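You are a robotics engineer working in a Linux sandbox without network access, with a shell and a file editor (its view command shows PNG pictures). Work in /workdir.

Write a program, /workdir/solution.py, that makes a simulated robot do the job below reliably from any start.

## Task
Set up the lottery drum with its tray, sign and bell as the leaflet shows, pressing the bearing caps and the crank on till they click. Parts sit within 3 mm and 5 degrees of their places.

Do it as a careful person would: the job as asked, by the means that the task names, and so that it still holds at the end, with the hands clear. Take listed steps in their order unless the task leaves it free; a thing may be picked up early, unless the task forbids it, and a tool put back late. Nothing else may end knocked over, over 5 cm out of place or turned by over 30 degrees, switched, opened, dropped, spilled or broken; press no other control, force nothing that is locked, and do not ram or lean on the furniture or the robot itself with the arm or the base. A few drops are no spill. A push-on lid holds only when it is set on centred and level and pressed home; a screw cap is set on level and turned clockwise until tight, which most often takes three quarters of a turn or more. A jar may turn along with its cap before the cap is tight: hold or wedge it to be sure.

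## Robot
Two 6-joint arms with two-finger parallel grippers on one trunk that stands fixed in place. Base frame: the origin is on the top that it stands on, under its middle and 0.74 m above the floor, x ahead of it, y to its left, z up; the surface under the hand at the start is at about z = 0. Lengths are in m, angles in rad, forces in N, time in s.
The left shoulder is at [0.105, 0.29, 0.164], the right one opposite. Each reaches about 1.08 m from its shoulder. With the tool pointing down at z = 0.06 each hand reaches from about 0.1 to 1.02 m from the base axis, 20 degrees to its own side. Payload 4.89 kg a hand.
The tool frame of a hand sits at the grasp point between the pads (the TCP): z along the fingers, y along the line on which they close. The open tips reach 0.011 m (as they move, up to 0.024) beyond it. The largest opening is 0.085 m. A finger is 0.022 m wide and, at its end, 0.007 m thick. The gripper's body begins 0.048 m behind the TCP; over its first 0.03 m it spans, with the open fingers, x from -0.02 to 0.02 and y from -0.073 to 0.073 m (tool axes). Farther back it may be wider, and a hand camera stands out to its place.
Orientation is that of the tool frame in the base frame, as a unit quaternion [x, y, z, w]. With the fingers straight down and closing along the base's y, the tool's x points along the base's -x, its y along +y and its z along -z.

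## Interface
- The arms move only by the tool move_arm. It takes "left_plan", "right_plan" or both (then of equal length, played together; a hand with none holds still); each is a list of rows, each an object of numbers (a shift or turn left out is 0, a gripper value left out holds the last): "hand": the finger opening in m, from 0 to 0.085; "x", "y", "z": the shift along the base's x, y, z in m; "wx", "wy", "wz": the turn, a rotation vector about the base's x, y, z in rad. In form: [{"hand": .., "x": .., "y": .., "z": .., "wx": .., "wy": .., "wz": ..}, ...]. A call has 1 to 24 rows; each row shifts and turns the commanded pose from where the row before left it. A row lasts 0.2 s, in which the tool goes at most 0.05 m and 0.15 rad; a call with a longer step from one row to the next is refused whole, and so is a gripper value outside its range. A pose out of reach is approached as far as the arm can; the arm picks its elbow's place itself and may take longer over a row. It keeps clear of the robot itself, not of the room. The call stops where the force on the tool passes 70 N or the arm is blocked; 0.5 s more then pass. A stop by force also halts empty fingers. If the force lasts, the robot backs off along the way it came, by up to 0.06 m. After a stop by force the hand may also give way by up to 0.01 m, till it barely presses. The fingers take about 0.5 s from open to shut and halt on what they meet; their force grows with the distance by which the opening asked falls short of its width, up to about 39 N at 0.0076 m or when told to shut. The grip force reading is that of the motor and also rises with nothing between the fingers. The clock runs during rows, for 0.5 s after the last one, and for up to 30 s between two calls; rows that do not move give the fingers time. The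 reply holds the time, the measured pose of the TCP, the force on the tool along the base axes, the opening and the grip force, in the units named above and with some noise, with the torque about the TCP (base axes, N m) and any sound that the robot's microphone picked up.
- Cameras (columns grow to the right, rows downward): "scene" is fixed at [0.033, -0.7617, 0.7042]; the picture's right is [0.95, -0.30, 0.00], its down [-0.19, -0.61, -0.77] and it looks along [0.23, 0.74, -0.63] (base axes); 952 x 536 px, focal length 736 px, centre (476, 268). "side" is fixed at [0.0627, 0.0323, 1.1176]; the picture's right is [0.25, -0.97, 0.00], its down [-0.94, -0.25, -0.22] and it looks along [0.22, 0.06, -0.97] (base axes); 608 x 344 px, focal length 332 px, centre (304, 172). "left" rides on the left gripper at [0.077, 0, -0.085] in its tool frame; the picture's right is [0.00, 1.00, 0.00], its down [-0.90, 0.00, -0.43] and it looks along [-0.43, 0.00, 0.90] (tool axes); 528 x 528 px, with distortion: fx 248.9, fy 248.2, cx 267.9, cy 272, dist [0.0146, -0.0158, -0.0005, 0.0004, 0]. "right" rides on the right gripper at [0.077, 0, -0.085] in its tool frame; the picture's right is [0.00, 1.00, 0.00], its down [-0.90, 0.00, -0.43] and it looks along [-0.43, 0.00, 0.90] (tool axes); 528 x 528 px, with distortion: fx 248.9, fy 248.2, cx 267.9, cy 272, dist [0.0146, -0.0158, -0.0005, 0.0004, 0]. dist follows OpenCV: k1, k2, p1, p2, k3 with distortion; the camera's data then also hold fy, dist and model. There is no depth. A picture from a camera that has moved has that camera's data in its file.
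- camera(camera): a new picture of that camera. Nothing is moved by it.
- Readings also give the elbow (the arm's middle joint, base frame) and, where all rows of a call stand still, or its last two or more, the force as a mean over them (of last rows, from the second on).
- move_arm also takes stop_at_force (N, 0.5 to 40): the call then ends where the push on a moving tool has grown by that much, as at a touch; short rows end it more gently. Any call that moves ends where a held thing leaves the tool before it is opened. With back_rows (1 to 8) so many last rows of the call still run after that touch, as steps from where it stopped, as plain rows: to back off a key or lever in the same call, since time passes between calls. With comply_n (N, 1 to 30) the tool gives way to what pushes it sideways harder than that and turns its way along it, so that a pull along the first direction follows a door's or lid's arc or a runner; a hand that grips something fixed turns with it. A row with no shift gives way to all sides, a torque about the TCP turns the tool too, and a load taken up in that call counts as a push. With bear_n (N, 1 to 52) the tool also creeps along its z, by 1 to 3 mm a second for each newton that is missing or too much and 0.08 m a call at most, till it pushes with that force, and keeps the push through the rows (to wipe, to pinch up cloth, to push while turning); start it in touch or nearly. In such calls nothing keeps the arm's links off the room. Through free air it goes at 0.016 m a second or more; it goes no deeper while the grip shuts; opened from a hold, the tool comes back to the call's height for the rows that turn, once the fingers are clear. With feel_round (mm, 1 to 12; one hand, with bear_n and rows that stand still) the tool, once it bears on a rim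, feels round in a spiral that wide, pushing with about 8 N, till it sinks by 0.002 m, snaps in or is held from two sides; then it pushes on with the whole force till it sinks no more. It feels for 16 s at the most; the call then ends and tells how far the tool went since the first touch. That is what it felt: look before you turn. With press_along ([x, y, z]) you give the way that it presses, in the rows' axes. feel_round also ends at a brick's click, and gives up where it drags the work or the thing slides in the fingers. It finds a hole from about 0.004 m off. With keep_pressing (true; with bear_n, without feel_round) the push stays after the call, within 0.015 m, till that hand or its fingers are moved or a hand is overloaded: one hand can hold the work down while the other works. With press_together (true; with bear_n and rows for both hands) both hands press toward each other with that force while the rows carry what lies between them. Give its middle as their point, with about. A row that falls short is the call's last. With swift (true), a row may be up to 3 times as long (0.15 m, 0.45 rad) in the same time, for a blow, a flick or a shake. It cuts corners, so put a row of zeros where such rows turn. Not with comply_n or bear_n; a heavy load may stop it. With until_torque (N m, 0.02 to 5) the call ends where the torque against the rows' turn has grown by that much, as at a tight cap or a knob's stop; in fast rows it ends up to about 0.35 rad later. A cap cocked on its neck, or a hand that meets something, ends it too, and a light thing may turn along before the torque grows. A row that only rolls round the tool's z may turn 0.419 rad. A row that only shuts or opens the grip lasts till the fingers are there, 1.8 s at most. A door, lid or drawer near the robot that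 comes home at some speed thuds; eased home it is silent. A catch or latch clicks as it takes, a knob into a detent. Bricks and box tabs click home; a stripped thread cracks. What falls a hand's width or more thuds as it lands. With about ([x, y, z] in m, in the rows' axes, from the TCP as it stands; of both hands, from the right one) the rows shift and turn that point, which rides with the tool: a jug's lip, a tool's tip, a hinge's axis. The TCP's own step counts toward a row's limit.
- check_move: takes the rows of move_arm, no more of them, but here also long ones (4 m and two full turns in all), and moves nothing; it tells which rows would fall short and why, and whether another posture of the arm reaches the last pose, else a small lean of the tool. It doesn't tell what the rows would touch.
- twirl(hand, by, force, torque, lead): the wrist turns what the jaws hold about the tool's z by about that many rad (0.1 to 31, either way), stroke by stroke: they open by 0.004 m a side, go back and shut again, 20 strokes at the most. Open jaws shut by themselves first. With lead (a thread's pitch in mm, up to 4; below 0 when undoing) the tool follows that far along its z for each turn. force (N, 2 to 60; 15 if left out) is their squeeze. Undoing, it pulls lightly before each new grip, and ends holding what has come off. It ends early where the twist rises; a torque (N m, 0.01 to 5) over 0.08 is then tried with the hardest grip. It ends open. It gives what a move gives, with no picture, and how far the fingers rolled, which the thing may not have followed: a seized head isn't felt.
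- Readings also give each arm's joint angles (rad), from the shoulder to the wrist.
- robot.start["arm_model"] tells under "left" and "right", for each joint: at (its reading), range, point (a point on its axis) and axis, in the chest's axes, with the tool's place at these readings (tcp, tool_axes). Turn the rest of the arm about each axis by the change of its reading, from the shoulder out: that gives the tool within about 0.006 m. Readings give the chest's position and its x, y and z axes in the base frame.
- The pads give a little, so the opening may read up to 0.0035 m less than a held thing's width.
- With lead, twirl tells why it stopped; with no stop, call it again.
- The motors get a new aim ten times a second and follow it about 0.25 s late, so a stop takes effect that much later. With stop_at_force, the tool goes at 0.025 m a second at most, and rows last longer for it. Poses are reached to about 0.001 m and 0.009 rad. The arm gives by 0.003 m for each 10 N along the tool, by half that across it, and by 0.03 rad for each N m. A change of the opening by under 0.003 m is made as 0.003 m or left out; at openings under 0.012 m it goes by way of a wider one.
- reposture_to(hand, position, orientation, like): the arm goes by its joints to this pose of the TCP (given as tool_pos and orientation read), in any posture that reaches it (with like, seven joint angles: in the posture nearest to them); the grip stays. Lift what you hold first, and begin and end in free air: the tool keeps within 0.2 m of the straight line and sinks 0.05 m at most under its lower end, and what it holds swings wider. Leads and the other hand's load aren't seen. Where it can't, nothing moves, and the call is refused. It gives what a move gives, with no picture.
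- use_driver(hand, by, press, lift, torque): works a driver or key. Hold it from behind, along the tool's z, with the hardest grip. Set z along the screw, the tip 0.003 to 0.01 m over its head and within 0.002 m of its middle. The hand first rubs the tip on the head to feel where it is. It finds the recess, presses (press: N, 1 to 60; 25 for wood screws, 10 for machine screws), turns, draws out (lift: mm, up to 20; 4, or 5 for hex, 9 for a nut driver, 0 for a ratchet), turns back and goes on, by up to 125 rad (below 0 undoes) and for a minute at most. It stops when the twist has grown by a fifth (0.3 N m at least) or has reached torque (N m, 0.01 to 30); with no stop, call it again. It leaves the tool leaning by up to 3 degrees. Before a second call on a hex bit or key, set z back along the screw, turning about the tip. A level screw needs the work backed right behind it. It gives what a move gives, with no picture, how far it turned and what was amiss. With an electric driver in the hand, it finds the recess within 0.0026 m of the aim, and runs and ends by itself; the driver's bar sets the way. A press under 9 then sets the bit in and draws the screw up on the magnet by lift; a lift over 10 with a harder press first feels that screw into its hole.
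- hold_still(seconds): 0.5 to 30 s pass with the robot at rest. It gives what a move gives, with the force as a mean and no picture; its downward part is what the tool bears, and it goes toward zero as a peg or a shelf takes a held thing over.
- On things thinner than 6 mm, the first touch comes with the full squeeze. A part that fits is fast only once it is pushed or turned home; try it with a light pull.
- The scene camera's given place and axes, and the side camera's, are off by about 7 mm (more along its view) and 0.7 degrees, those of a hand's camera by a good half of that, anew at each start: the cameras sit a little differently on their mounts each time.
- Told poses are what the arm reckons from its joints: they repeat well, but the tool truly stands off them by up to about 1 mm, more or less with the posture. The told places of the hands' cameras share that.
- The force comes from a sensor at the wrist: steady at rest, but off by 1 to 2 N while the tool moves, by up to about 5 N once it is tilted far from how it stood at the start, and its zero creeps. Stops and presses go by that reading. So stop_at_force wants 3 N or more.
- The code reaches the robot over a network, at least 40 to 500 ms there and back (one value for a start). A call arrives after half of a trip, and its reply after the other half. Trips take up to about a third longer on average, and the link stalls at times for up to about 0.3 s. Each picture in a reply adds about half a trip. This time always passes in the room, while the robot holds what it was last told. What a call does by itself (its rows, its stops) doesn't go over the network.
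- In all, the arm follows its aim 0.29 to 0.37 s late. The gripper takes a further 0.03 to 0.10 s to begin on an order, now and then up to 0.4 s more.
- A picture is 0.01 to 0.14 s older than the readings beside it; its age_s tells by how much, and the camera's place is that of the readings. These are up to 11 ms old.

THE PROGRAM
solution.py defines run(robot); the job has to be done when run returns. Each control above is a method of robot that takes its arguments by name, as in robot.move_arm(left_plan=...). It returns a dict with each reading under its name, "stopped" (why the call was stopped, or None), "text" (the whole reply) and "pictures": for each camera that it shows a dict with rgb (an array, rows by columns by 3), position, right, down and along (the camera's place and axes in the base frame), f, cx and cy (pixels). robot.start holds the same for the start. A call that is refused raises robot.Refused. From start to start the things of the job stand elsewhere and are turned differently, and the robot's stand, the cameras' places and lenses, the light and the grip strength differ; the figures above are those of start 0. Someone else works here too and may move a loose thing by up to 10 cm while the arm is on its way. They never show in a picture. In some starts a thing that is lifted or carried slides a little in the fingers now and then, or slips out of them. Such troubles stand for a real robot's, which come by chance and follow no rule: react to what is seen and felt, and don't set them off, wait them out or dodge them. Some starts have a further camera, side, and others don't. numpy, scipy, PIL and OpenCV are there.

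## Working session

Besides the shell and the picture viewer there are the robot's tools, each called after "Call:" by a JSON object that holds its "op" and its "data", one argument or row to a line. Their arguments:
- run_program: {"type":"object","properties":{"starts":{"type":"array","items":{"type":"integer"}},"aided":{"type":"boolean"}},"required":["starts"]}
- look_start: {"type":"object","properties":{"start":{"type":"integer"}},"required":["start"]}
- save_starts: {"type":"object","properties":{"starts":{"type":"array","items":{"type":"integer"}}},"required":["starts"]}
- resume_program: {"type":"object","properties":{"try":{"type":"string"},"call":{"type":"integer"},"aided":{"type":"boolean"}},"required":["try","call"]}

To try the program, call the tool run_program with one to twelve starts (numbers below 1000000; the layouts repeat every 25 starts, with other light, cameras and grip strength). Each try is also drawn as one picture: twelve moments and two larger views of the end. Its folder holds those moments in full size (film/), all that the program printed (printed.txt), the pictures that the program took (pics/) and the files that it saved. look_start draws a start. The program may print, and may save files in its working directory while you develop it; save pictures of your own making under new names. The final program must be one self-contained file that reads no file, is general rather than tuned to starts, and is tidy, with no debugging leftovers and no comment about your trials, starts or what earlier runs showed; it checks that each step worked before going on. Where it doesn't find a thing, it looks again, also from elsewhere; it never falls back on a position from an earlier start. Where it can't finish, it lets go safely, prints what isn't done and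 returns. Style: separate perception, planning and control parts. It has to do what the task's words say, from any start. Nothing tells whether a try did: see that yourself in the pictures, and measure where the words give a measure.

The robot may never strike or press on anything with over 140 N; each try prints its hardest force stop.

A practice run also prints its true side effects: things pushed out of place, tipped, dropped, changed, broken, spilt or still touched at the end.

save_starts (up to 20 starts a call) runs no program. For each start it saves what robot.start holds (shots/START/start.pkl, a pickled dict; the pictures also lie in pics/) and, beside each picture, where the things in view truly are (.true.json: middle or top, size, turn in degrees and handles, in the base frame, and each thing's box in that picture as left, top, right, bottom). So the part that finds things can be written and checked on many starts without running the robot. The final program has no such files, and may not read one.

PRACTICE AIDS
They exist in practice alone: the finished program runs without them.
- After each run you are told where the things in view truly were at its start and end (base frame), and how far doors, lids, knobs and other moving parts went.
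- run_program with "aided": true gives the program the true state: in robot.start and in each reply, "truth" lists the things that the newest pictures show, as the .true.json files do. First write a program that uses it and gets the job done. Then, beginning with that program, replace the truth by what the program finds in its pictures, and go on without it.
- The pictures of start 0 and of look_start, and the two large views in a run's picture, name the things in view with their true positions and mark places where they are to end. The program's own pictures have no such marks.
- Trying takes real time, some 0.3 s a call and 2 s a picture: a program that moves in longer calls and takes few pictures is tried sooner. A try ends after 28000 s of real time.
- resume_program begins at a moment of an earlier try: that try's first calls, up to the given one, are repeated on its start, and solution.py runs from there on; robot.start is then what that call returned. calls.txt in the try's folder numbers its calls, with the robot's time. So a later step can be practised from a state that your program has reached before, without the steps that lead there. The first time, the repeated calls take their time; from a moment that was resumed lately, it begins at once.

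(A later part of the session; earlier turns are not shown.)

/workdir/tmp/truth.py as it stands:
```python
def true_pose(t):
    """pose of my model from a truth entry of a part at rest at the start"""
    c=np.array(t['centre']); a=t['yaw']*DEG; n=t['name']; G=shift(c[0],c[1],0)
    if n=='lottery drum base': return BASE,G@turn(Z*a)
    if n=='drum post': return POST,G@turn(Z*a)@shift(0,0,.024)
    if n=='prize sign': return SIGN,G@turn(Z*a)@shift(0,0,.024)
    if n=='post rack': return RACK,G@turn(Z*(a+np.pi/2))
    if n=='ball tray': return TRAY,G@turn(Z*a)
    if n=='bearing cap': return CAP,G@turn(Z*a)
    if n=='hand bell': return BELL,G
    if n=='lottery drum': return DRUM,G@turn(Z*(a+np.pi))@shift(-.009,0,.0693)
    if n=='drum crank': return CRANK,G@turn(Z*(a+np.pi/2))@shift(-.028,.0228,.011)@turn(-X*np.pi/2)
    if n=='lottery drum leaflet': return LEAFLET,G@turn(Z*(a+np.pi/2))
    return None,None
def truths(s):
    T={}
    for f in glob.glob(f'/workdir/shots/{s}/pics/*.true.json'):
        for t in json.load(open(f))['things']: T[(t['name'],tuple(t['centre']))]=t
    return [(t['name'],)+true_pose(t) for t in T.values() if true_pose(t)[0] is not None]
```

```bash
cd /workdir && cat src/h_fitter.py src/i_job.py exp/trace.py
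```

```text
STAND_OFF = 0.06
HARDEST_PRESS = 52.0


def in_pads(tool, pose, grasp):
    """A part's pose in the tool's frame once the pads have centred and squared it."""
    error = inverse(pose @ grasp.tool) @ tool
    slide = np.r_[error[:3, 3], Rotation.from_matrix(error[:3, :3]).as_rotvec()] * (1, 0, 1, 0, 1, 0)
    return inverse(grasp.tool @ twist(slide))


class Fitter:
    """The skills of the job: to pick, to set down, to seat, to press and to turn.  Each checks its outcome."""

    def __init__(self, lookout):
        self.lookout, self.pilot, self.arms, self.scene = lookout, lookout.pilot, lookout.arms, lookout.scene

    def _approach(self, hand, goal, opening=None):
        """Brings a hand down to a pose after a look from above.  Gives that view and one from the pose."""
        self.pilot.go_over(hand, goal, opening)
        views = [self.pilot.view(hand)]
        self.lookout.review(views[0])
        self.pilot.come_down(hand, goal)
        return views + [self.pilot.view(hand)]

    def _leave(self, hand, opening):
        self.arms.set_fingers(hand, opening)
        self.arms.straight(hand, backed_off(self.arms.aim[hand], STAND_OFF), 0.01)

    def pick(self, name, carry):
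        arms, scene, hand, grasp = self.arms, self.scene, carry.hand, carry.grasp
        shape = kind_of(name).shape
        self.pilot.make_way(hand, scene.poses[name] @ grasp.tool)
        views = self._approach(hand, backed_off(scene.poses[name] @ grasp.tool, STAND_OFF), carry.opening)
        self.lookout.measure(name, views[1:])
        tool = scene.poses[name] @ grasp.tool
        try:
            if arms.feel(hand, backed_off(tool, 0.75 * STAND_OFF), 6, 0.005) or arms.feel(hand, tool, 6, 0.005):
                raise Trouble("the fingers met something on the way to it")
            arms.settle(hand, tool)
            held = in_pads(arms.pose(hand), scene.poses[name], grasp)
            if fit_in_hand(shape, arms.pose(hand), inverse(arms.pose(hand)) @ scene.poses[name], self.pilot.view(hand))[0] < 0.3:
                raise Trouble("it is not between the fingers")
            arms.set_fingers(hand, 0)
            if abs(arms.opening(hand) - grasp.width) > 4.5 * MM:
                raise Trouble("the fingers did not shut on it")
        except Trouble:
            scene.doubtful.add(name)
            self._leave(hand, carry.opening)
            raise
        seen = fit_in_hand(shape, arms.pose(hand), held, self.pilot.view(hand))
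        self.pilot.loads[hand] = Load(shape, held, name, grasp, seen, carry.target)
        scene.remove(name)
        if arms.feel(hand, shift(z=0.035) @ arms.aim[hand], 15, 0.005):
            raise Trouble("it did not lift freely")

    def note_drops(self):
        """Gives up the loads that are no longer between the fingers."""
        for hand, load in self.pilot.loads.items():
            if load:
                self.arms.rest(hand)
                if self.arms.opening(hand) < 0.4 * load.grasp.width:
                    print(f"The {load.name} slipped out of the {hand} hand.")
                    self.pilot.loads[hand] = None
                    self.scene.add(load.name, shift(*self.arms.pose(hand)[:2, 3]) @ kind_of(load.name).rests[0])
                    self.scene.doubtful.add(load.name)

    def _track(self, hand, view):
        """Follows up how far the held part has slid in the fingers."""
        load, tool = self.pilot.loads[hand], self.arms.pose(hand)
        if self.arms.opening(hand) < 0.4 * load.grasp.width:
            raise Trouble("it is no longer in the hand")
        before, then = load.seen
        score, now = fit_in_hand(load.shape, tool, then, view)
        if score < 0.85 * before:
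            starts = [shift(*-sunk * tool[2, :3] * (1, 0, 1)) @ turn(angle * Y) @ then
                      for sunk in np.arange(0, 16, 5) * MM for angle in np.arange(-16, 17, 8) * DEG]
            score, now = max((fit_in_hand(load.shape, tool, start, view) for start in starts), key=first)
        if np.abs(view.project(place(tool @ now, load.shape.probes)) - view.project(place(tool @ then, load.shape.probes))).mean() > 0.8:
            self.pilot.loads[hand] = load._replace(pose=now @ inverse(then) @ load.pose, seen=(score, now))

    def _let_go(self, hand, pose, holder=None):
        load = self.pilot.loads[hand]
        self.pilot.loads[hand] = None
        self.scene.add(load.name, pose, holder)
        self._leave(hand, release_opening(load.grasp))

    def set_down(self, hand, stop):
        """Sets the held part down on the table."""
        arms, loads = self.arms, self.pilot.loads
        self.pilot.make_way(hand, stop @ inverse(loads[hand].pose))
        self._track(hand, self._approach(hand, shift(z=0.025) @ stop @ inverse(loads[hand].pose))[1])
        tool = stop @ inverse(loads[hand].pose)
        if not arms.feel(hand, shift(z=0.012) @ tool, 4) and not arms.feel(hand, shift(z=-0.012) @ tool, 4, 1.5 * MM):
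            raise Trouble("it did not come to rest on the table")
        self._let_go(hand, stop)

    def _tool_for(self, hand, relative, out=0.0):
        """The tool's pose with the held part at a pose on the base, or so far out of it."""
        load = self.pilot.loads[hand]
        return self.scene.poses["base"] @ shift(*out * STEPS[load.name].side) @ relative @ inverse(load.pose)

    def _slide_in(self, hand, relative):
        """Slides the held part into its seat, feeling round for it if need be.  Gives the free force reading."""
        arms, load = self.arms, self.pilot.loads[hand]
        entry, side = STEPS[load.name].entry, self.scene.poses["base"][:3, :3] @ STEPS[load.name].side
        before = self._tool_for(hand, relative, entry + 5 * MM)
        start, point = arms.aim[hand], load.pose[:3, 3]

        def short():
            return (place(arms.pose(hand), point) - place(self._tool_for(hand, relative), point)) @ side

        if arms.feel(hand, before, 5, 0.005):
            arms.straight(hand, start, 0.01)
            raise Trouble("it met something on the way to its seat")
        arms.settle(hand, before, point)
        zero, near_enough = arms.force(hand), min(0.4 * entry, 4 * MM)
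        arms.feel(hand, shift(*-(entry + 0.012) * side) @ arms.aim[hand], 4.5, 1.5 * MM)
        if short() > near_enough:
            arms.bear(hand, -side, 10, 2, feel_round=4)
            arms.unload({hand: zero})
        if not -6 * MM < short() < near_enough:
            arms.feel(hand, shift(*(entry + 0.015 - short()) * side) @ arms.aim[hand], 20)
            raise Trouble("it did not go into its seat")
        return zero

    def seat(self, hand, target):
        """Lowers the held part into its place on the base and lets go."""
        name, relative = self.pilot.loads[hand].name, inverse(self.scene.poses["base"]) @ target
        hover = self._tool_for(hand, relative, 0.11 if name == "drum" else STEPS[name].entry + 0.025)
        self.pilot.make_way(hand, self._tool_for(hand, relative))
        views = self._approach(hand, hover)
        self._track(hand, views[1])
        self.lookout.measure("base", views)
        self._slide_in(hand, relative)
        self._let_go(hand, self.scene.poses["base"] @ relative, "base")

    def press_cap(self, name):
        """Presses a seated cap down with the shut fingertips, harder and harder, until it clicks."""
        arms, clicks, lift = self.arms, self.arms.clicks, 0.025
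        poses, costs = cap_presses(self.scene.seat(name), np.sign(STEPS[name].seat[0, 3]))
        hand, over = self.pilot.go_to_best(HANDS, [shift(z=lift) @ pose for pose in poses], costs, 0.0, 2 * MM)
        touched = arms.feel(hand, shift(z=-lift - 6 * MM) @ over, 5, 2 * MM)
        seated = touched and arms.pose(hand)[2, 3] < over[2, 3] - lift + 4 * MM
        for force in np.linspace(16, HARDEST_PRESS, 5) if seated else []:
            if arms.clicks == clicks:
                arms.bear(hand, -Z, force)
        arms.nudge({hand: 0.05 * Z}, 5)
        if arms.clicks == clicks:
            self.scene.doubtful.add(name)
            raise Trouble("it did not click" if seated else "it does not sit on its post")

    def press_crank(self, hand, target, backing):
        """Presses the held crank onto the axle until it clicks, while the other hand backs the axle's far end."""
        arms, scene, helper, clicks = self.arms, self.scene, OTHER[hand], self.arms.clicks
        relative, behind = inverse(scene.poses["base"]) @ target, inverse(scene.poses["base"]) @ backing
        self.pilot.make_way(helper, backing)
        views = self._approach(helper, scene.poses["base"] @ shift(-BACKING_GAP) @ behind, 0.0)
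        views += self._approach(hand, self._tool_for(hand, relative, STEPS["crank"].entry + 0.008))
        self._track(hand, views[-1])
        self.lookout.measure("base", views)
        side = scene.poses["base"][:3, 0]
        try:
            if not arms.feel(helper, scene.poses["base"] @ behind, 4, 2 * MM):
                arms.settle(helper, scene.poses["base"] @ behind)
            zeros = {helper: arms.force(helper), hand: self._slide_in(hand, relative)}
            for _ in range(25):
                if arms.clicks > clicks or (arms.force(hand) - zeros[hand]) @ side > HARDEST_PRESS:
                    break
                arms.nudge({hand: -MM * side, helper: MM * side})
            arms.unload(zeros)
            if arms.clicks == clicks:
                arms.feel(hand, shift(*0.025 * side) @ arms.aim[hand], 20)
                raise Trouble("it did not click")
        finally:
            arms.nudge({helper: -BACKING_GAP * side}, 2)
        self._let_go(hand, scene.poses["base"] @ relative, "drum")

    def turn_drum(self, goal, span):
        """Turns the mounted drum by its faces to an angle, from within a span of where it was.  Tells whether it could."""
        arms, scene, opening = self.arms, self.scene, DRUM_GRIP.width * MM + RELEASE_GAP
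        for _ in range(5):
            missing = wrap(goal - self.lookout.drum_roll(span))
            if abs(missing) < 2 * DEG:
                return True
            stroke = plan_stroke(self.pilot.spaces(*scene.group("drum")), scene.seat("drum"), missing)
            if stroke is None:
                break
            hand, span = stroke.hand, 45 * DEG if "crank" in scene.group("drum") else 20 * DEG
            self.pilot.make_way(hand, *stroke.poses[::6])
            self._approach(hand, backed_off(stroke.poses[0], 0.05), opening)
            if not arms.feel(hand, stroke.poses[0], 5, 0.005):
                arms.settle(hand, stroke.poses[0])
                arms.set_fingers(hand, 0)
                start = arms.pose(hand)
                arms.play({hand: stroke.poses[1:]}, stop_at_force=20)
                scene.move("drum", arms.pose(hand) @ inverse(start) @ scene.poses["drum"])
            self._leave(hand, opening)
        return False

# =============================================================================
# The job
# =============================================================================

ATTEMPTS = 8
CRANK_ROLLS = np.array([90, -90, 70, -70, 110, -110]) * DEG


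class Job:
    """Goes through the leaflet's steps in order, and tries a step anew when it has gone wrong."""

    def __init__(self, robot):
        self.arms, self.scene = Arms(robot), Scene()
        self.pilot = Pilot(self.arms, self.scene)
        self.lookout = Lookout(self.pilot)
        self.fitter = Fitter(self.lookout)
        self.clicked = set()

    def seated(self, name):
        return self.scene.holders.get(name) in ("base", "drum") and name not in self.scene.doubtful

    def done(self, name):
        return self.seated(name) and (name in self.clicked or not name.startswith("cap"))

    def holder(self, name):
        return next((hand for hand, load in self.pilot.loads.items() if load and load.name == name), None)

    def stops(self, name):
        area = self.lookout.kit_area()._replace(reach=(0.2, 0.36))
        return free_stops(kind_of(name), grid_of(area, 0.02).reshape(-1, 3), self.pilot.obstacles(name) + [(ARM_FEET, SAME)])

    def put_aside(self, hand):
        load = self.pilot.loads[hand]
        stop = next(filter(lambda stop: stop is not None, (plan_put(self.pilot.space(hand, alone=True), load, stops)
                                                           for stops in self.stops(load.name))), None)
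        if stop is None:
            raise Trouble(f"there is no place to set the {load.name} down")
        self.fitter.set_down(hand, stop)

    def fetch(self, name, targets, leads_on):
        """Gets a part into a hand that can take it to one of the targets.  Gives that hand and target."""
        kind = kind_of(name)
        for _ in range(4):
            hand = self.holder(name)
            if hand:
                target = plan_put(self.pilot.space(hand, alone=True), self.pilot.loads[hand], targets, leads_on)
                if target is not None:
                    return hand, target
                self.put_aside(hand)
            spaces, pose = self.pilot.spaces(name), self.scene.poses[name]
            carry = plan_carry(spaces, kind, pose, targets, leads_on)
            relay = None if carry else plan_relay(spaces, kind, pose, targets, self.stops(name), leads_on)
            if not (carry or relay):
                break
            self.fitter.pick(name, carry or relay)
            if relay:
                self.fitter.set_down(relay.hand, relay.target)
        raise Trouble("no hand can take it to its place")

    def fit_part(self, name):
        clicks = self.arms.clicks
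        if not self.seated(name):
            targets = [self.scene.seat(name) @ twin for twin in kind_of(name).twins]
            self.fitter.seat(*self.fetch(name, targets, lambda hand, target, tool: True))
        if name.startswith("cap"):
            if self.arms.clicks == clicks:
                self.fitter.press_cap(name)
            self.clicked.add(name)
        elif (self.lookout.shows(name, self.lookout.views_of(name, 1)) < LIKELY
              and self.lookout.shows(name, self.lookout.views_of(name, 2)) < LIKELY):
            self.scene.doubtful.add(name)
            raise Trouble("it is not to be seen in its place")

    def fit_crank(self):
        """The crank goes on with its arm about level, so the drum is first turned to match."""
        scene = self.scene

        def targets(rolls):
            return [scene.seat("crank") @ turn(roll * X) for roll in rolls]

        def backing(hand, target, tool):
            base, spaces = scene.poses["base"], self.pilot.spaces("crank")
            return plan_backing(spaces[hand], backings(spaces[OTHER[hand]], base), base, tool, 0.033)

        def backed(*way):
            return backing(*way) is not None

        rolls = CRANK_ROLLS
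        if not self.holder("crank"):
            spaces = self.pilot.spaces("crank")
            stops = itertools.chain([scene.poses["crank"]], *self.stops("crank"))
            carry = next(filter(None, (plan_carry(spaces, KINDS["crank"], stop, targets(rolls), backed) for stop in stops)), None)
            if carry is None:
                raise Trouble("the hands cannot get at both ends of the axle")
            self.fitter.turn_drum(rotation_between(SAME, inverse(scene.seat("crank")) @ carry.target)[0], 20 * DEG)
        if np.abs(rolls - scene.roll_of("drum")).min() < 4 * DEG:
            rolls = [scene.roll_of("drum")]
        hand, target = self.fetch("crank", targets(rolls), backed)
        self.fitter.press_crank(hand, target, backing(hand, target, target @ inverse(self.pilot.loads[hand].pose)))
        scene.move("drum", scene.seat("drum") @ turn(0.5 * scene.roll_of("crank") * X) @ turn((scene.roll_of("drum") - scene.roll_of("crank")) * X))

    def persist(self, title, action):
        """Tries an action until it works."""
        for _ in range(ATTEMPTS):
            try:
                self.fitter.note_drops()
                self.lookout.clear_doubts()
                return action()
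            except Trouble as trouble:
                print(f"{title}: {trouble}.")
        raise Trouble(f"gave up on the {title}")

    def assemble(self):
        self.lookout.survey()
        for name in [name for name in STEPS if not self.done(name)]:
            if name == "crank":
                self.persist(name, self.fit_crank)
                with contextlib.suppress(Trouble):
                    self.persist("drum's turn", lambda: self.fitter.turn_drum(0.0, 50 * DEG))
            else:
                self.persist(name, functools.partial(self.fit_part, name))

    def withdraw(self):
        """Sets down what is still held and takes both hands clear."""
        self.fitter.note_drops()
        for hand in HANDS:
            with contextlib.suppress(Trouble):
                if self.pilot.loads[hand]:
                    self.put_aside(hand)
        for hand in sorted(HANDS, key=lambda hand: self.arms.pose(hand)[2, 3]):
            with contextlib.suppress(Trouble):
                self.pilot.make_way(OTHER[hand])


def run(robot):
    job = Job(robot)
    try:
        job.assemble()
    except Trouble as trouble:
        print(f"Stopped: {trouble}.")
    job.withdraw()
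    missing = [name for name in STEPS if not job.done(name)]
    print(f"Not done: {', '.join(missing)}." if missing else "The lottery drum is set up.")
import pickle,time,traceback,os
np.set_printoptions(precision=2,suppress=True,linewidth=200)
NAMES={'lottery drum base':'base','drum post':'post','prize sign':'sign','post rack':'rack','ball tray':'tray','bearing cap':'cap','hand bell':'bell','lottery drum':'drum','drum crank':'crank','lottery drum leaflet':'leaflet'}
KNOWN={'text','pictures','truth','clock','chest position','chest axes'}|{h+'_'+k for h in HANDS for k in('tool_pos','orientation','wrist_force','moment','width','gripper_force','joint angles','elbow')}
def six(D): return np.r_[D[:3,3]*1000,Rotation.from_matrix(D[:3,:3]).as_rotvec()/DEG].round(1)
def brief(r):
    return ' | '.join((a+': '+str(b))[:260] for a,b in r.items() if a not in KNOWN and b and 'joints allow' not in a and 'mean force' not in a and not a.startswith('stopped in')).replace("the force on the tool changed by as much as was asked; the commanded pose now lies on the row's line, as far along as the tool got",'force')
class G: n=0; clock=0; last=[]; job=None; depth=0; pics=0; t0=time.process_time()
def say(*a): print('%4d %4.0fs'%(G.n,G.clock)+' '*G.depth,*a)
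class Spy:
    def __init__(s,robot): s.r=robot; s.start=robot.start; s.Refused=robot.Refused
    def __getattr__(s,k):
        f=getattr(s.r,k)
        def g(**kw):
            G.n+=1; r=f(**kw); G.clock=r.get('clock',G.clock)
            if k=='camera':
                G.pics+=1; G.last=[t for t in r.get('truth') or [] if isinstance(t,dict) and 'centre' in t]
            if k=='move_arm' and (r['stopped'] or r.get('heard') or 'bear_n' in kw):
                say('  >',{a:b for a,b in kw.items() if 'plan' not in a and a!='press_along'},brief(r),*[np.array(r[h+'_wrist_force']) for h in HANDS if h+'_plan' in kw])
            return r
        return g
def truth(*kinds):
    sc=G.job.scene; B=inverse(sc.poses['base'])
    for t in G.last:
        if NAMES.get(t['name']) in kinds: say('  truth',NAMES[t['name']],(place(B,t['centre'])*1000).round(1),'yaw',round(wrap(t['yaw']*DEG-heading(sc.poses['base']))/DEG,1),'tilt',t['tilt'],t['foot_top_z'])
def arg(a):
    if isinstance(a,str): return a
    if isinstance(a,Carry): return '%s w%.0f/%.0f slant %.0f cost %.2f'%(a.hand,a.grasp.width*1e3,a.opening*1e3,slant(a.target@a.grasp.tool)/DEG,a.cost)
    if isinstance(a,np.ndarray): return str((a[:3,3] if a.ndim==2 else a).round(3))+(' %.0fdeg'%(heading(a)/DEG) if a.ndim==2 else '')
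    if isinstance(a,(float,np.floating)): return '%.3f'%a
    return ''
def wrap_method(cls,name,before=True,after=None):
    f=getattr(cls,name)
    def g(s,*a,**k):
        if before: say(name,*filter(None,map(arg,a)))
        G.depth+=1
        try: r=f(s,*a,**k)
        except Trouble as e:
            say('! %s: %s'%(name,e)); raise
        finally: G.depth-=1
        if after: after(s,r,*a)
        return r
    setattr(cls,name,g)
def wrap_func(name,after):
    f=globals()[name]
    def g(*a,**k):
        t=time.process_time(); r=f(*a,**k); after(r,time.process_time()-t,*a); return r
    globals()[name]=g
_measure=Lookout.measure
def measure(s,name,views):
    old=s.scene.poses[name]; shape=kind_of(name).shape
    try: _measure(s,name,views)
    finally:
        say('  measured',name,six(inverse(old)@s.scene.poses[name]),np.round(likeness(shape,s.scene.poses[name],views,s.around(name)),2))
        if name=='base': truth('base')
Lookout.measure=measure
wrap_method(Lookout,'find'); wrap_method(Lookout,'_closer',True,lambda s,r,*a: say('  closer %.2f'%r[0],arg(r[1])))
LOG={}
_view=Pilot.view
def view(s,hand,picture=None):
    v=_view(s,hand,picture); v.n=G.n
    LOG[G.n,hand]=dict(hand=hand,read={k:x for k,x in s.arms.reading.items() if k not in('pictures','truth','arm_model')},mount=s.mounts[hand].copy(),poses=dict(s.scene.poses),holders=dict(s.scene.holders),loads={h:l and (l.name,l.pose,l.seen) for h,l in s.loads.items()},truth=G.last)
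    return v
Pilot.view=view
wrap_method(Lookout,'_search',False,lambda s,r,name,views,area: say('  search',name,len(views),*['%.2f%s'%(a,arg(b)) for a,b in r[:4]]))
wrap_method(Lookout,'look_at',False,lambda s,r,p,*a: say('  looked at',p.round(2),'from',r.eye.round(2)))
wrap_method(Lookout,'_calibrate',False,lambda s,r,h: say('  mount',h,six(s.pilot.mounts[h])))
_shows=Lookout.shows
def shows(s,name,views):
    r=_shows(s,name,views)
    if r<0.55 or s.scene.holders[name]: say('  shows',name,round(r,2),round(likeness(kind_of(name).shape,s.scene.poses[name],views,s.around(name))[1],2))
    if s.scene.holders[name]: truth(name.split()[0])
    return r
Lookout.shows=shows
wrap_method(Lookout,'drum_roll',False,lambda s,r,*a:(say('  drum roll',round(r/DEG,1)),truth('drum','crank')))
for m in 'pick set_down seat press_cap press_crank turn_drum'.split(): wrap_method(Fitter,m)
wrap_method(Pilot,'go_over',False); wrap_method(Pilot,'shun'); wrap_method(Pilot,'go_to_best',False)
_track=Fitter._track
def track(s,hand,view):
    old=s.pilot.loads[hand]; T=s.arms.pose(hand)
    _track(s,hand,view); new=s.pilot.loads[hand]; sc,now=_fih(old.shape,T,old.seen[1],view)
    px=np.abs(view.project(place(T@now,old.shape.probes))-view.project(place(T@old.seen[1],old.shape.probes))).mean()
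    say('  in hand %.2f/%.2f'%(sc,old.seen[0]),'bias',six(old.seen[1]@inverse(old.pose)),'diff',six(now@inverse(old.seen[1])),'px %.2f'%px,'taken',six(new.pose@inverse(old.pose)),'w %.1f'%(s.arms.opening(hand)*1e3))
    for t in G.last:
        c=place(T@new.pose,new.shape.centre)
        if NAMES.get(t['name'])==new.name.split()[0] and np.linalg.norm(c-t['centre'])<0.03: say('  truth-model in tool',((np.array(t['centre'])-c)@T[:3,:3]*1000).round(1),'tilt',t['tilt'])
Fitter._track=track
_fih=fit_in_hand
def _in(r,t,*a):
    if sys._getframe(2).f_code.co_name=='pick': say('  between fingers %.2f'%r[0],six(r[1]@inverse(a[2])))
import sys
wrap_func('fit_in_hand',_in)
def _slid(s,r,hand,rel):
    l=s.pilot.loads[hand]; say('  in seat',six(inverse(s.scene.poses['base']@rel)@s.arms.pose(hand)@l.pose),'force',s.arms.force(hand)-r)
wrap_method(Fitter,'_slide_in',False,_slid)
_bear=Arms.bear
def bear(s,hand,*a,**k):
    l=G.job.pilot.loads[hand]
    if l: say('  stuck at',six(inverse(G.job.scene.seat(l.name))@s.pose(hand)@l.pose)[:3])
    return _bear(s,hand,*a,**k)
Arms.bear=bear
wrap_func('plan_carry',lambda r,t,*a: (r is None or t>3) and say('  plan_carry',r and arg(r),'%.1fs'%t))
wrap_func('plan_relay',lambda r,t,*a: say('  plan_relay',r and arg(r),'%.1fs'%t))
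wrap_func('plan_stroke',lambda r,t,*a: say('  stroke',r and (r.hand,round(r.angle/DEG)),'%.1fs'%t))
wrap_func('search_roll',lambda r,t,*a: say('  roll score %.2f %.1fs'%(r[0],t)))
def save(tag):
    j=G.job; sc=j.scene
    say('== checkpoint',tag,'cpu %.0f'%(time.process_time()-G.t0),'pics',G.pics)
    pickle.dump(dict(n=G.n,scene=vars(sc),mounts=j.pilot.mounts,aim=j.arms.aim,clicked=j.clicked,loads={h:l and (l.pose,l.name,tuple(l.grasp),l.seen,l.target) for h,l in j.pilot.loads.items()}),open('%04d.pkl'%G.n,'wb'))
_persist=Job.persist
def persist(s,title,action):
    save('before '+title); return _persist(s,title,action)
Job.persist=persist
_init=Job.__init__
RESUME=None
def init(s,robot):
    _init(s,robot); G.job=s
    if RESUME:
        D=pickle.load(open(RESUME,'rb')); G.n=D['n']; vars(s.scene).update(D['scene']); s.pilot.mounts,s.arms.aim,s.clicked=D['mounts'],D['aim'],D['clicked']
        s.pilot.loads={h:l and Load(kind_of(l[1]).shape,l[0],l[1],Grasp(*l[2]),*l[3:]) for h,l in D['loads'].items()}
        s.lookout.survey=lambda:None
Job.__init__=init
_run=run
def run(robot):
    try: _run(Spy(robot))
    except Exception: print(traceback.format_exc())
    pickle.dump(LOG,open('views.pkl','wb'))
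    say('END cpu %.0f'%(time.process_time()-G.t0),'pics',G.pics)
```

```bash
cd /workdir && ls runs runs/017_start0 && ls runs/017_start0/pics | head -50 && cut -c1-220 runs/017_start0/printed.txt | head -150; cat build.py tmp/pdev.py tmp/dev.py
```

```text
runs:
002_start1
003_start0
004_start0
005_start0
006_start25
006_start26
006_start27
006_start28
006_start29
006_start30
006_start31
006_start32
006_start33
006_start34
006_start35
006_start36
007_start0
008_start0
009_start0
010_start0
011_start0
012_start0
013_start0
014_start0
015_start0
016_start0
017_start0

runs/017_start0:
0061.pkl
0093.pkl
0128.pkl
0165.pkl
0194.pkl
calls.txt
film
film.png
pics
printed.txt
solution.py
views.pkl
000_left.json
000_left.png
000_right.json
000_right.png
000_scene.json
000_scene.png
000_side.json
000_side.png
002_left.json
002_left.png
003_right.json
003_right.png
007_right.json
007_right.png
010_right.json
010_right.png
014_right.json
014_right.png
020_right.json
020_right.png
024_right.json
024_right.png
028_right.json
028_right.png
038_left.json
038_left.png
042_left.json
042_left.png
046_left.json
046_left.png
050_left.json
050_left.png
054_left.json
054_left.png
060_left.json
060_left.png
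067_left.json
067_left.png
072_left.json
072_left.png
078_left.json
078_left.png
083_left.json
083_left.png
085_left.json
085_left.png
092_left.json
092_left.png
095_left.json
095_left.png
   9   10s   looked at [ 0.41 -0.2   0.02] from [ 0.33 -0.2   0.44]
  12   14s   looked at [0.36 0.3  0.02] from [0.35 0.3  0.44]
  12   14s find base
  12   14s    search base 7 0.63[ 0.41  0.01 -0.01] -82deg 0.26[ 0.41  0.01 -0.  ] 98deg 0.21[ 0.42 -0.01  0.  ] 6deg 0.14[ 0.4 -0.   0. ] -167deg
  23   35s   mount right [ 1.5 -3.  -3.  -0.2  0.2  0.1]
  37   63s   mount left [-0.1 -4.2  3.6  0.3 -0.   0. ]
  37   63s find rack
  37   63s    search rack 13 0.75[ 0.43  0.29 -0.01] 29deg 0.35[ 0.44  0.3  -0.  ] -150deg 0.33[ 0.4  -0.49 -0.  ] -0deg 0.31[ 0.36 -0.5  -0.  ] 47deg
  37   63s find drum
  37   63s    search drum 13 0.69[ 0.45 -0.2   0.06] -88deg 0.69[ 0.45 -0.2   0.06] -88deg 0.21[ 0.38 -0.48  0.07] 1deg 0.21[ 0.45 -0.2   0.07] -59deg
  37   63s  _closer drum [ 0.45 -0.2   0.06] -88deg
  40   81s     looked at [ 0.45 -0.21  0.06] from [ 0.46 -0.21  0.35]
  43   84s     looked at [ 0.45 -0.21  0.06] from [ 0.6  -0.13  0.32]
  43   84s     search drum 2 0.77[ 0.45 -0.2   0.07] -87deg 0.77[ 0.45 -0.2   0.07] -87deg 0.16[ 0.46 -0.21  0.07] 117deg 0.16[ 0.45 -0.2   0.07] -60deg
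  43   84s    closer 0.77 [ 0.45 -0.2   0.07] -87deg
  43   84s find tray
  43   84s    search tray 15 0.76[ 0.19 -0.05 -0.01] -178deg 0.76[ 0.19 -0.05 -0.01] 2deg 0.35[ 0.2  -0.05 -0.  ] 103deg 0.33[ 0.19 -0.06 -0.  ] 25deg
  43   84s find bell
  43   84s    search bell 15 0.71[ 0.35 -0.35 -0.  ] -104deg 0.71[ 0.35 -0.35 -0.  ] -164deg 0.68[ 0.35 -0.35 -0.  ] 45deg
  43   84s  _closer bell [ 0.35 -0.35 -0.  ] -104deg
  47   99s     looked at [ 0.35 -0.35  0.04] from [ 0.48 -0.28  0.22]
  53  112s     looked at [ 0.35 -0.35  0.04] from [ 0.28 -0.31  0.27]
  53  112s     search bell 2 0.74[ 0.35 -0.35 -0.  ] -3deg 0.73[ 0.35 -0.35 -0.  ] -117deg
  53  112s    closer 0.74 [ 0.35 -0.35 -0.  ] -3deg
  53  112s find crank
  53  112s    search crank 17 0.72[ 0.32 -0.21  0.01] -59deg 0.27[ 0.34 -0.22  0.01] -89deg 0.25[ 0.3  -0.21  0.01] -34deg
  53  112s  _closer crank [ 0.32 -0.21  0.01] -59deg
  57  123s     looked at [ 0.31 -0.24  0.01] from [ 0.32 -0.25  0.25]
  61  131s     looked at [ 0.31 -0.24  0.01] from [ 0.33 -0.11  0.24]
  61  131s     search crank 2 0.75[ 0.32 -0.2   0.01] -60deg 0.34[ 0.34 -0.21  0.01] -79deg 0.27[ 0.28 -0.2   0.01] -21deg
  61  131s    closer 0.76 [ 0.32 -0.21  0.01] -60deg
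  61  131s find cap 1
  61  131s    search cap 1 19 0.80[ 0.27  0.34 -0.01] 52deg 0.80[ 0.27  0.34 -0.01] 53deg 0.43[ 0.27  0.34 -0.  ] 67deg 0.42[ 0.18  0.06 -0.  ] 109deg
  61  131s find cap 2
  61  131s    search cap 2 19 0.76[ 0.18  0.06 -0.01] 87deg 0.40[ 0.18  0.06 -0.  ] 44deg 0.36[ 0.46  0.35 -0.  ] 98deg 0.29[ 0.17  0.06 -0.  ] 81deg
  61  131s == checkpoint before post 1 cpu 41 pics 17
  61  131s pick post 1 left w12/23 slant 0 cost 0.42
  67  148s    measured post 1 [ 0.6  0.4 -0.2 -0.  -0.   0.1] [0.88 1.  ]
  73  157s    between fingers 0.85 [ 0.5 -0.1 -0.8 -0.  -0.3 -0. ]
  75  159s    between fingers 0.87 [-0.4 -0.  -0.4 -0.   0.1  0. ]
  76  162s seat left [0.44 0.06 0.02] 8deg
  82  176s    in hand 0.91/0.87 bias [-0.4 -0.  -0.4 -0.   0.1  0. ] diff [ 0.3  0.2  0.1 -0.   0.1  0.1] px 0.45 taken [ 0.  0. -0.  0.  0.  0.] w 12.1
  82  176s    truth-model in tool [ 0.5 -0.1 -5.8] tilt 0
  82  176s    measured base [-0.2  0.2  0.4  0.   0.1  0. ] [0.78 0.96]
  82  176s    truth base [ 0.5  0.3 20.9] yaw -0.1 tilt 0 [0.0, 0.031]
  87  186s     > {'stop_at_force': 4.5} stopped: stopped in row 17 (left hand): force [ 0.2 -0.2  1. ]
  87  186s    in seat [ 0.1 -0.1 -1.  -0.2 -0.1 -0. ] force [ 0.3 -0.1  1.1]
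  93  194s   looked at [0.44 0.05 0.07] from [0.36 0.06 0.29]
  93  194s   shows post 1 0.86 1.0
  93  194s   truth post [-277.8   60.9   78.6] yaw 110.9 tilt 0 [0.008, 0.14]
  93  194s   truth post [-39.2  34.2  76.9] yaw 89.9 tilt 0 [0.006, 0.138]
  93  194s == checkpoint before post 2 cpu 42 pics 24
  93  194s pick post 2 left w12/32 slant 0 cost 0.10
  98  201s    measured post 2 [ 0.8  0.5 -0.2 -0.  -0.   0.2] [0.94 1.  ]
 104  211s    between fingers 0.90 [ 0.4 -0.  -0.7  0.  -0.1  0. ]
 106  213s    between fingers 0.92 [ 0.1  0.3 -0.3  0.   0.3  0. ]
 107  216s seat left [ 0.45 -0.02  0.02] 8deg
 113  229s    in hand 0.93/0.92 bias [ 0.1  0.3 -0.3  0.   0.3  0. ] diff [-0.2 -0.  -0.1  0.1  0.  -0. ] px 0.27 taken [0. 0. 0. 0. 0. 0.] w 12.1
 113  229s    truth-model in tool [ 1.1  0.1 -5.4] tilt 1
 113  229s    measured base [ 0.2  0.2 -0.3  0.   0.1 -0. ] [0.8  0.91]
 113  229s    truth base [ 0.3  0.2 21.2] yaw -0.0 tilt 0 [0.0, 0.031]
 118  238s     > {'stop_at_force': 4.5} stopped: stopped in row 8 (left hand): force [0.6 0.3 0.2]
 118  238s     stuck at [ 0.5 -0.5 12.7]
 119  258s     > {'bear_n': 10, 'feel_round': 4} the left tool went since the first touch: [0.0016, 0.001, -0.0008] [-3.   0.7  8.5]
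 122  262s    in seat [ 1.3  1.3 -1.4 -0.1  0.3  0.2] force [ 0.1 -0.6  0.3]
 128  270s   looked at [ 0.45 -0.02  0.07] from [ 0.37 -0.02  0.29]
 128  270s   shows post 2 0.95 1.0
 128  270s   truth post [37.5 35.4 77.2] yaw 90.0 tilt 0 [0.006, 0.138]
 128  270s   truth post [-39.5  34.1  77.1] yaw 90.0 tilt 0 [0.006, 0.138]
 128  270s == checkpoint before tray cpu 44 pics 31
 128  270s pick tray right w50/70 slant 0 cost 0.55
 137  290s    measured tray [ 0.7  0.7 -0.1 -0.   0.  -0.5] [0.83 1.  ]
 143  299s    between fingers 0.69 [-0.5 -0.   0.1  0.  -0.2  0. ]
 145  301s    between fingers 0.65 [-0.   0.  -1.  -0.   0.6  0.1]
 146  304s seat right [0.34 0.   0.01] 98deg
 152  318s    in hand 0.63/0.65 bias [-0.   0.  -1.  -0.   0.6  0.1] diff [-1.   0.1 -1.1 -0.   2.3  0.1] px 0.90 taken [-1.   0.1 -1.1 -0.   2.3  0.1] w 50.0
 152  318s    truth-model in tool [ 0.3 -0.6 -4.7] tilt 1
 152  318s    measured base [-0.7 -0.5 -0.2 -0.1 -0.1 -0.1] [0.46 0.78]
 152  318s    truth base [ 0.1  0.8 21.5] yaw 0.1 tilt 0 [0.0, 0.031]
 157  327s     > {'stop_at_force': 4.5} stopped: stopped in row 8 (right hand): force [0.9 0.6 1. ]
 157  327s     stuck at [ 0.1 -0.2  2.3]
 158  345s     > {'bear_n': 10, 'feel_round': 4} the right tool went since the first touch: [-0.0014, -0.005, -0.0022] [-0.7  2.   6.4]
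 159  346s    in seat [-4.4  2.1 -0.1 -0.  -0.2  2.9] force [ 1.  -1.   2.2]
 165  356s   looked at [0.33 0.   0.02] from [ 0.33 -0.08  0.26]
 165  356s   shows tray 0.5 1.0
 165  356s   truth tray [  5.6 -75.7  32.5] yaw 3.1 tilt 0 [0.017, 0.037]
 165  356s == checkpoint before drum cpu 46 pics 38
 165  356s pick drum right w54/74 slant 0 cost 0.14
 170  364s    measured drum [-0.3  0.6 -1.4 -0.1  0.  -0.3] [0.8 1. ]
 176  374s    between fingers 0.80 [-0.7  0.1 -0.2 -0.   0.   0.1]
 178  376s    between fingers 0.79 [-0.5  0.1 -0.1 -0.1  0.2  0.2]
 179  379s seat right [0.44 0.02 0.11] -82deg
 182  383s    shows cap 2 0.51 0.38
 184  387s    in hand 0.91/0.79 bias [-0.5  0.1 -0.1 -0.1  0.2  0.2] diff [-0.1  0.2  0.2 -0.   0.3  0. ] px 0.39 taken [0. 0. 0. 0. 0. 0.] w 54.0
 184  387s    truth-model in tool [ 0.3 -0.2 -4.7] tilt 90
 184  387s    measured base [ 2.1 -2.8  0.7 -0.  -0.   1.8] [0.65 0.57]
 184  387s    truth base [ 0.5  0.1 20.8] yaw 0.3 tilt 0 [0.0, 0.031]
 189  402s     > {'stop_at_force': 4.5} stopped: stopped in row 3 (right hand): force [ 1.2  0.5 -1.9]
 189  402s    in seat [-0.3  0.2 -0.5 -0.1 -0.1  0.1] force [0.7 0.3 0.8]
 194  407s   looked at [0.44 0.01 0.11] from [0.36 0.01 0.35]
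 194  407s   shows drum 0.68 1.0
 194  407s   truth drum [  8.5  35.3 121.7] yaw 90.3 tilt 90 [0.048, 0.186]
 194  407s == checkpoint before cap 1 cpu 48 pics 45
 194  407s pick cap 1 left w37/57 slant 15 cost 2.01
 202  423s    measured cap 1 [-0.4  1.2  0.2 -0.  -0.  -0.2] [0.89 1.  ]
 208  432s    between fingers 0.57 [ 0.5 -0.1 -0.1  0.  -0.3 -0. ]
 210  435s    between fingers 0.66 [ 0.5  0.1  0.1 -0.1 -1.2  0. ]
 211  438s seat left [0.43 0.05 0.12] -170deg
 217  450s    in hand 0.74/0.66 bias [ 0.5  0.1  0.1 -0.1 -1.2  0. ] diff [ 3.3  0.1 -1.   0.  -8.8 -0.1] px 1.36 taken [ 3.3  0.1 -1.   0.  -8.8 -0.1] w 36.7
 217  450s    truth-model in tool [ 0.6 -0.7 -3.8] tilt 0
 217  450s    measured base [ 1.5  0.3 -0.2 -0.  -0.   0.2] [0.67 0.48]
 217  450s    truth base [-1.  -0.2 20.9] yaw 0.1 tilt 0 [0.0, 0.031]
 222  459s     > {'stop_at_force': 4.5} stopped: stopped in row 5 (left hand): force [ 0.6  0.  -0.5]
 222  459s     stuck at [-0.5 -0.2 11.9]
 223  477s     > {'bear_n': 10, 'feel_round': 4} the left tool went since the first touch: [0.0011, -0.0019, 0.0001] [0.1 0.4 4. ]
 226  481s   ! _slide_in: it did not go into its seat
 226  481s  ! seat: it did not go into its seat
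cap 1: it did not go into its seat.
 227  483s seat left [0.43 0.05 0.12] -170deg
 232  490s    in hand 0.65/0.74 bias [ 0.5  0.1  0.1 -0.1 -1.2  0. ] diff [-2.9  0.1  1.4 -0.   8.4  0. ] px 1.31 taken [-2.9  0.1  1.4 -0.   8.4  0. ] w 36.7
 232  490s    truth-model in tool [ 0.1 -0.1 -5. ] tilt 9
 232  490s    measured base [ 0.9  0.1  0.3  0.  -0.   0. ] [0.64 0.4 ]
 232  490s    truth base [-1.9 -0.3 20.7] yaw 0.1 tilt 0 [0.0, 0.031]
 237  499s     > {'stop_at_force': 4.5} stopped: stopped in row 7 (left hand): force [-0.2  0.   0.5]
 237  499s     stuck at [0.3 0.4 9.9]
 238  511s     > {'bear_n': 10, 'feel_round': 4} stopped: stopped in row 2 (left hand): it sank and bears again, or is held from two sides; the commanded pose is now the measured one | the left tool went since the first 
 238  511s    in seat [-1.  -2.6  1.4  1.  -0.8 -0.5] force [-0.8 -0.1  1.6]
 240  515s press_cap cap 1
 244  522s    > {'stop_at_force': 5} stopped: stopped in row 14 (left hand): force [-0.3 -0.3  1.5]
 245  524s  ! press_cap: it does not sit on its post
cap 1: it does not sit on its post.
 245  524s find cap 1
 248  530s    looked at [0.43 0.05 0.02] from [0.36 0.21 0.35]
 248  530s    search cap 1 1 0.65[0.31 0.09 0.04] -132deg 0.63[0.34 0.08 0.04] -159deg 0.57[0.53 0.04 0.02] 97deg 0.57[0.33 0.08 0.04] -136deg
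 248  530s  _closer cap 1 [0.31 0.09 0.04] -132deg
 252  540s     looked at [0.33 0.09 0.04] from [0.29 0.16 0.25]
 258  552s     looked at [0.33 0.09 0.04] from [0.36 0.02 0.26]
 258  552s     search cap 1 2 0.42[0.32 0.07 0.04] 84deg 0.30[0.31 0.07 0.03] 82deg 0.28[0.32 0.08 0.03] 110deg 0.26[0.33 0.07 0.04] 22deg
 258  552s    closer 0.42 [0.32 0.07 0.04] 84deg
 258  552s  _closer cap 1 [0.53 0.04 0.02] 97deg
 267  582s     looked at [0.53 0.04 0.01] from [0.52 0.13 0.28]
 273  596s     looked at [0.53 0.04 0.01] from [ 0.52 -0.21  0.18]
 273  596s     search cap 1 2 0.45[0.52 0.06 0.01] 109deg 0.44[0.53 0.08 0.01] 8deg 0.34[ 0.53  0.07 -0.  ] 122deg 0.34[0.52 0.06 0.01] 79deg
 273  596s    closer 0.45 [0.52 0.06 0.01] 109deg
 279  609s    looked at [0.43 0.05 0.02] from [0.36 0.19 0.36]
 279  609s    search cap 1 6 0.42[0.52 0.06 0.01] 109deg 0.39[0.52 0.08 0.01] 19deg 0.35[0.53 0.1  0.02] -84deg 0.35[0.53 0.07 0.02] 5deg
 279  609s  _closer cap 1 [0.52 0.08 0.01] 19deg
 286  634s     looked at [0.53 0.07 0.01] from [0.52 0.06 0.26]
 290  643s     looked at [0.53 0.07 0.01] from [0.61 0.18 0.25]
 290  643s     search cap 1 2 0.44[0.53 0.06 0.02] 96deg 0.44[ 0.53  0.06 -0.  ] -84deg 0.42[0.52 0.09 0.01] 96deg 0.33[0.51 0.1  0.02] 2deg
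import sys,glob
files=sys.argv[1:] or sorted(glob.glob('/workdir/src/*.py'))
open('/workdir/solution.py','w').write('\n'.join(open(f).read() for f in files))
exec(open('/workdir/tmp/dev.py').read())
for f in 'b_parts c_robot d_perception'.split(): exec(compile(open(f'/workdir/src/{f}.py').read(),f,'exec'))
exec(open('/workdir/tmp/truth.py').read())
NAMES={'lottery drum base':'base','drum post':'post','prize sign':'sign','post rack':'rack','ball tray':'tray','bearing cap':'cap','hand bell':'bell','lottery drum':'drum','drum crank':'crank','lottery drum leaflet':'leaflet'}
def mkview(l,mounts):
    r=l['read']; h=l['hand']; bodies=[(MAST,SAME)]; C=[]
    for k in HANDS:
        P=frame(Rotation.from_quat(r[k+'_orientation']).as_matrix(),r[k+'_tool_pos']); bodies.append((gripper(min(max(r[k+'_width'],0),WIDEST)),P))
        C.append(forward(k,np.delete(r[k+'_joint angles'],2))[1][0])
        if k==h: tool=P
    v=View(l['pic'],mounts[h],bodies,(np.vstack(C),np.tile(BALL_RADII,2))); v.tag=l['tag']; v.hand=h; v.rgb=l['pic']['rgb']; v.tool=tool
    return v
def data(s):
    D=pickle.load(open(f'/workdir/runs/006_start{s}/data.pkl','rb')); mounts={h:np.eye(4) for h in HANDS}
    import os
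    f=f'/workdir/tmp/mounts{s}.pkl'
    if os.path.exists(f) and USECAL: mounts=pickle.load(open(f,'rb'))
    return [mkview(l,mounts) for l in D['log']],[(NAMES[t['name']],)+true_pose(t) for t in D['truth']],mounts
USECAL=True
def overlay(v,shape,P,size=400,pad=1.25,draw=True,gam=0.6):
    c=v.project(place(P,shape.corners)); mid=(c.min(0)+c.max(0))/2; r=(c.max(0)-c.min(0)).max()/2*pad; k=size/(2*r)
    A=np.array([[-k,0,size/2+k*mid[0]],[0,-k,size/2+k*mid[1]]]); im=cv2.warpAffine(v.rgb,A,(size,size),flags=cv2.INTER_CUBIC); im=(255*(im/255.)**gam).astype(np.uint8).copy()
    if draw:
        picked,px,ac,rim=_edges_in(v,shape,P); ok=~shape.hides(shape.edge_points[picked],place(inverse(P),v.eye))
        for p,m in zip(px[ok],rim[ok]): cv2.circle(im,tuple(np.rint(A@np.r_[p,1]).astype(int)),1,(0,255,0) if m else (0,255,255),-1)
    return im
import sys,pickle,glob,json,time
import numpy as np
np.set_printoptions(precision=2,suppress=True,linewidth=170)
exec(open('/workdir/src/a_geometry.py').read())
class V0:
    def __init__(s,p):
        s.rgb=p['rgb']; s.told=frame(Rotation.from_matrix(np.c_[p['right'],p['down'],p['along']]).as_matrix(),p['position']); s.pose=s.told.copy()
        s.f=np.array([p['f'],p.get('fy',p['f'])]); s.c=np.array([p['cx'],p['cy']]); s.d=np.array(p.get('dist',np.zeros(5)))
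    def project(s,P):
        q=place(inverse(s.pose),P); x=q[...,0]/q[...,2]; y=q[...,1]/q[...,2]; r=x*x+y*y; k1,k2,p1,p2,k3=s.d
        g=1+r*(k1+r*(k2+r*k3))
        return np.stack([x*g+2*p1*x*y+p2*(r+2*x*x),y*g+p1*(r+2*y*y)+2*p2*x*y],-1)*s.f+s.c+OFF
OFF=np.zeros(2)
def load(n): return pickle.load(open(n+'.pkl','rb'))
def rect(v,T,xr,yr,res=0.15,grid=10,gain=1.0):
    xs=np.arange(xr[0],xr[1],res); ys=np.arange(yr[1],yr[0],-res)
    P=np.stack(np.broadcast_arrays(xs[None,:],ys[:,None],0.0),-1)*MM
    uv=v.project(place(T,P)).astype(np.float32)
    im=cv2.remap(v.rgb,uv[...,0],uv[...,1],cv2.INTER_CUBIC)
    im=(255*np.clip(im/255.*gain,0,1)**0.7).astype(np.uint8)
    o=im.copy()
    for g in np.arange(np.ceil(xr[0]/grid)*grid,xr[1],grid):
        i=int(round((g-xr[0])/res)); cv2.line(o,(i,0),(i,len(ys)),(0,255,255),1); cv2.putText(im,str(int(g)),(i-8,12),0,0.4,(0,0,255),1); cv2.putText(o,str(int(g)),(i-8,12),0,0.4,(0,0,255),1)
    for g in np.arange(np.ceil(yr[0]/grid)*grid,yr[1],grid):
        i=int(round((yr[1]-g)/res)); cv2.line(o,(0,i),(len(xs),i),(0,255,255),1); cv2.putText(im,str(int(g)),(0,i+4),0,0.4,(0,0,255),1); cv2.putText(o,str(int(g)),(0,i+4),0,0.4,(0,0,255),1)
    return cv2.addWeighted(im,0.7,o,0.3,0)
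def save(name,ims,cols=None):
    cols=cols or len(ims); h=max(i.shape[0] for i in ims); w=max(i.shape[1] for i in ims)
    W=np.zeros((h*((len(ims)+cols-1)//cols),w*cols,3),np.uint8)
    for k,i in enumerate(ims): W[(k//cols)*h:(k//cols)*h+i.shape[0],(k%cols)*w:(k%cols)*w+i.shape[1]]=i
    cv2.imwrite(name,W[...,::-1])
def peaks(v,uv,n,L=6):
    im=cv2.GaussianBlur(v.rgb.astype(np.float32),(0,0),0.6); im=np.sqrt(im+4)
    s=np.arange(-L,L+.01,0.25); t=np.stack([-n[:,1],n[:,0]],1); pr=0
    for k in(-1,0,1):
        g=(uv[:,None]+k*t[:,None]+s[None,:,None]*n[:,None]).astype(np.float32); pr=pr+cv2.remap(im,g[...,0],g[...,1],cv2.INTER_CUBIC)/3
    d=np.linalg.norm(pr[:,4:]-pr[:,:-4],axis=2); s=s[2:-2]
    i=np.clip((d*np.exp(-s**2/(2*(L*.7)**2))).argmax(1),1,len(s)-2); r=np.arange(len(i))
    for _ in range(3): i=np.clip(i+(d[r,i+1]>d[r,i])-(d[r,i-1]>d[r,i]).astype(int),1,len(s)-2)
    a,b,c=d[r,i-1],d[r,i],d[r,i+1]
    return s[i]+0.25*np.clip(0.5*(a-c)/np.minimum(a-2*b+c,-1e-6),-1,1),b
def fingermask(v,uv):
    x,y=uv[:,0],uv[:,1]
    return (x>8)&(x<520)&(y>8)&((y<305)|((np.abs(x-266)<75)&(y<390)))
```

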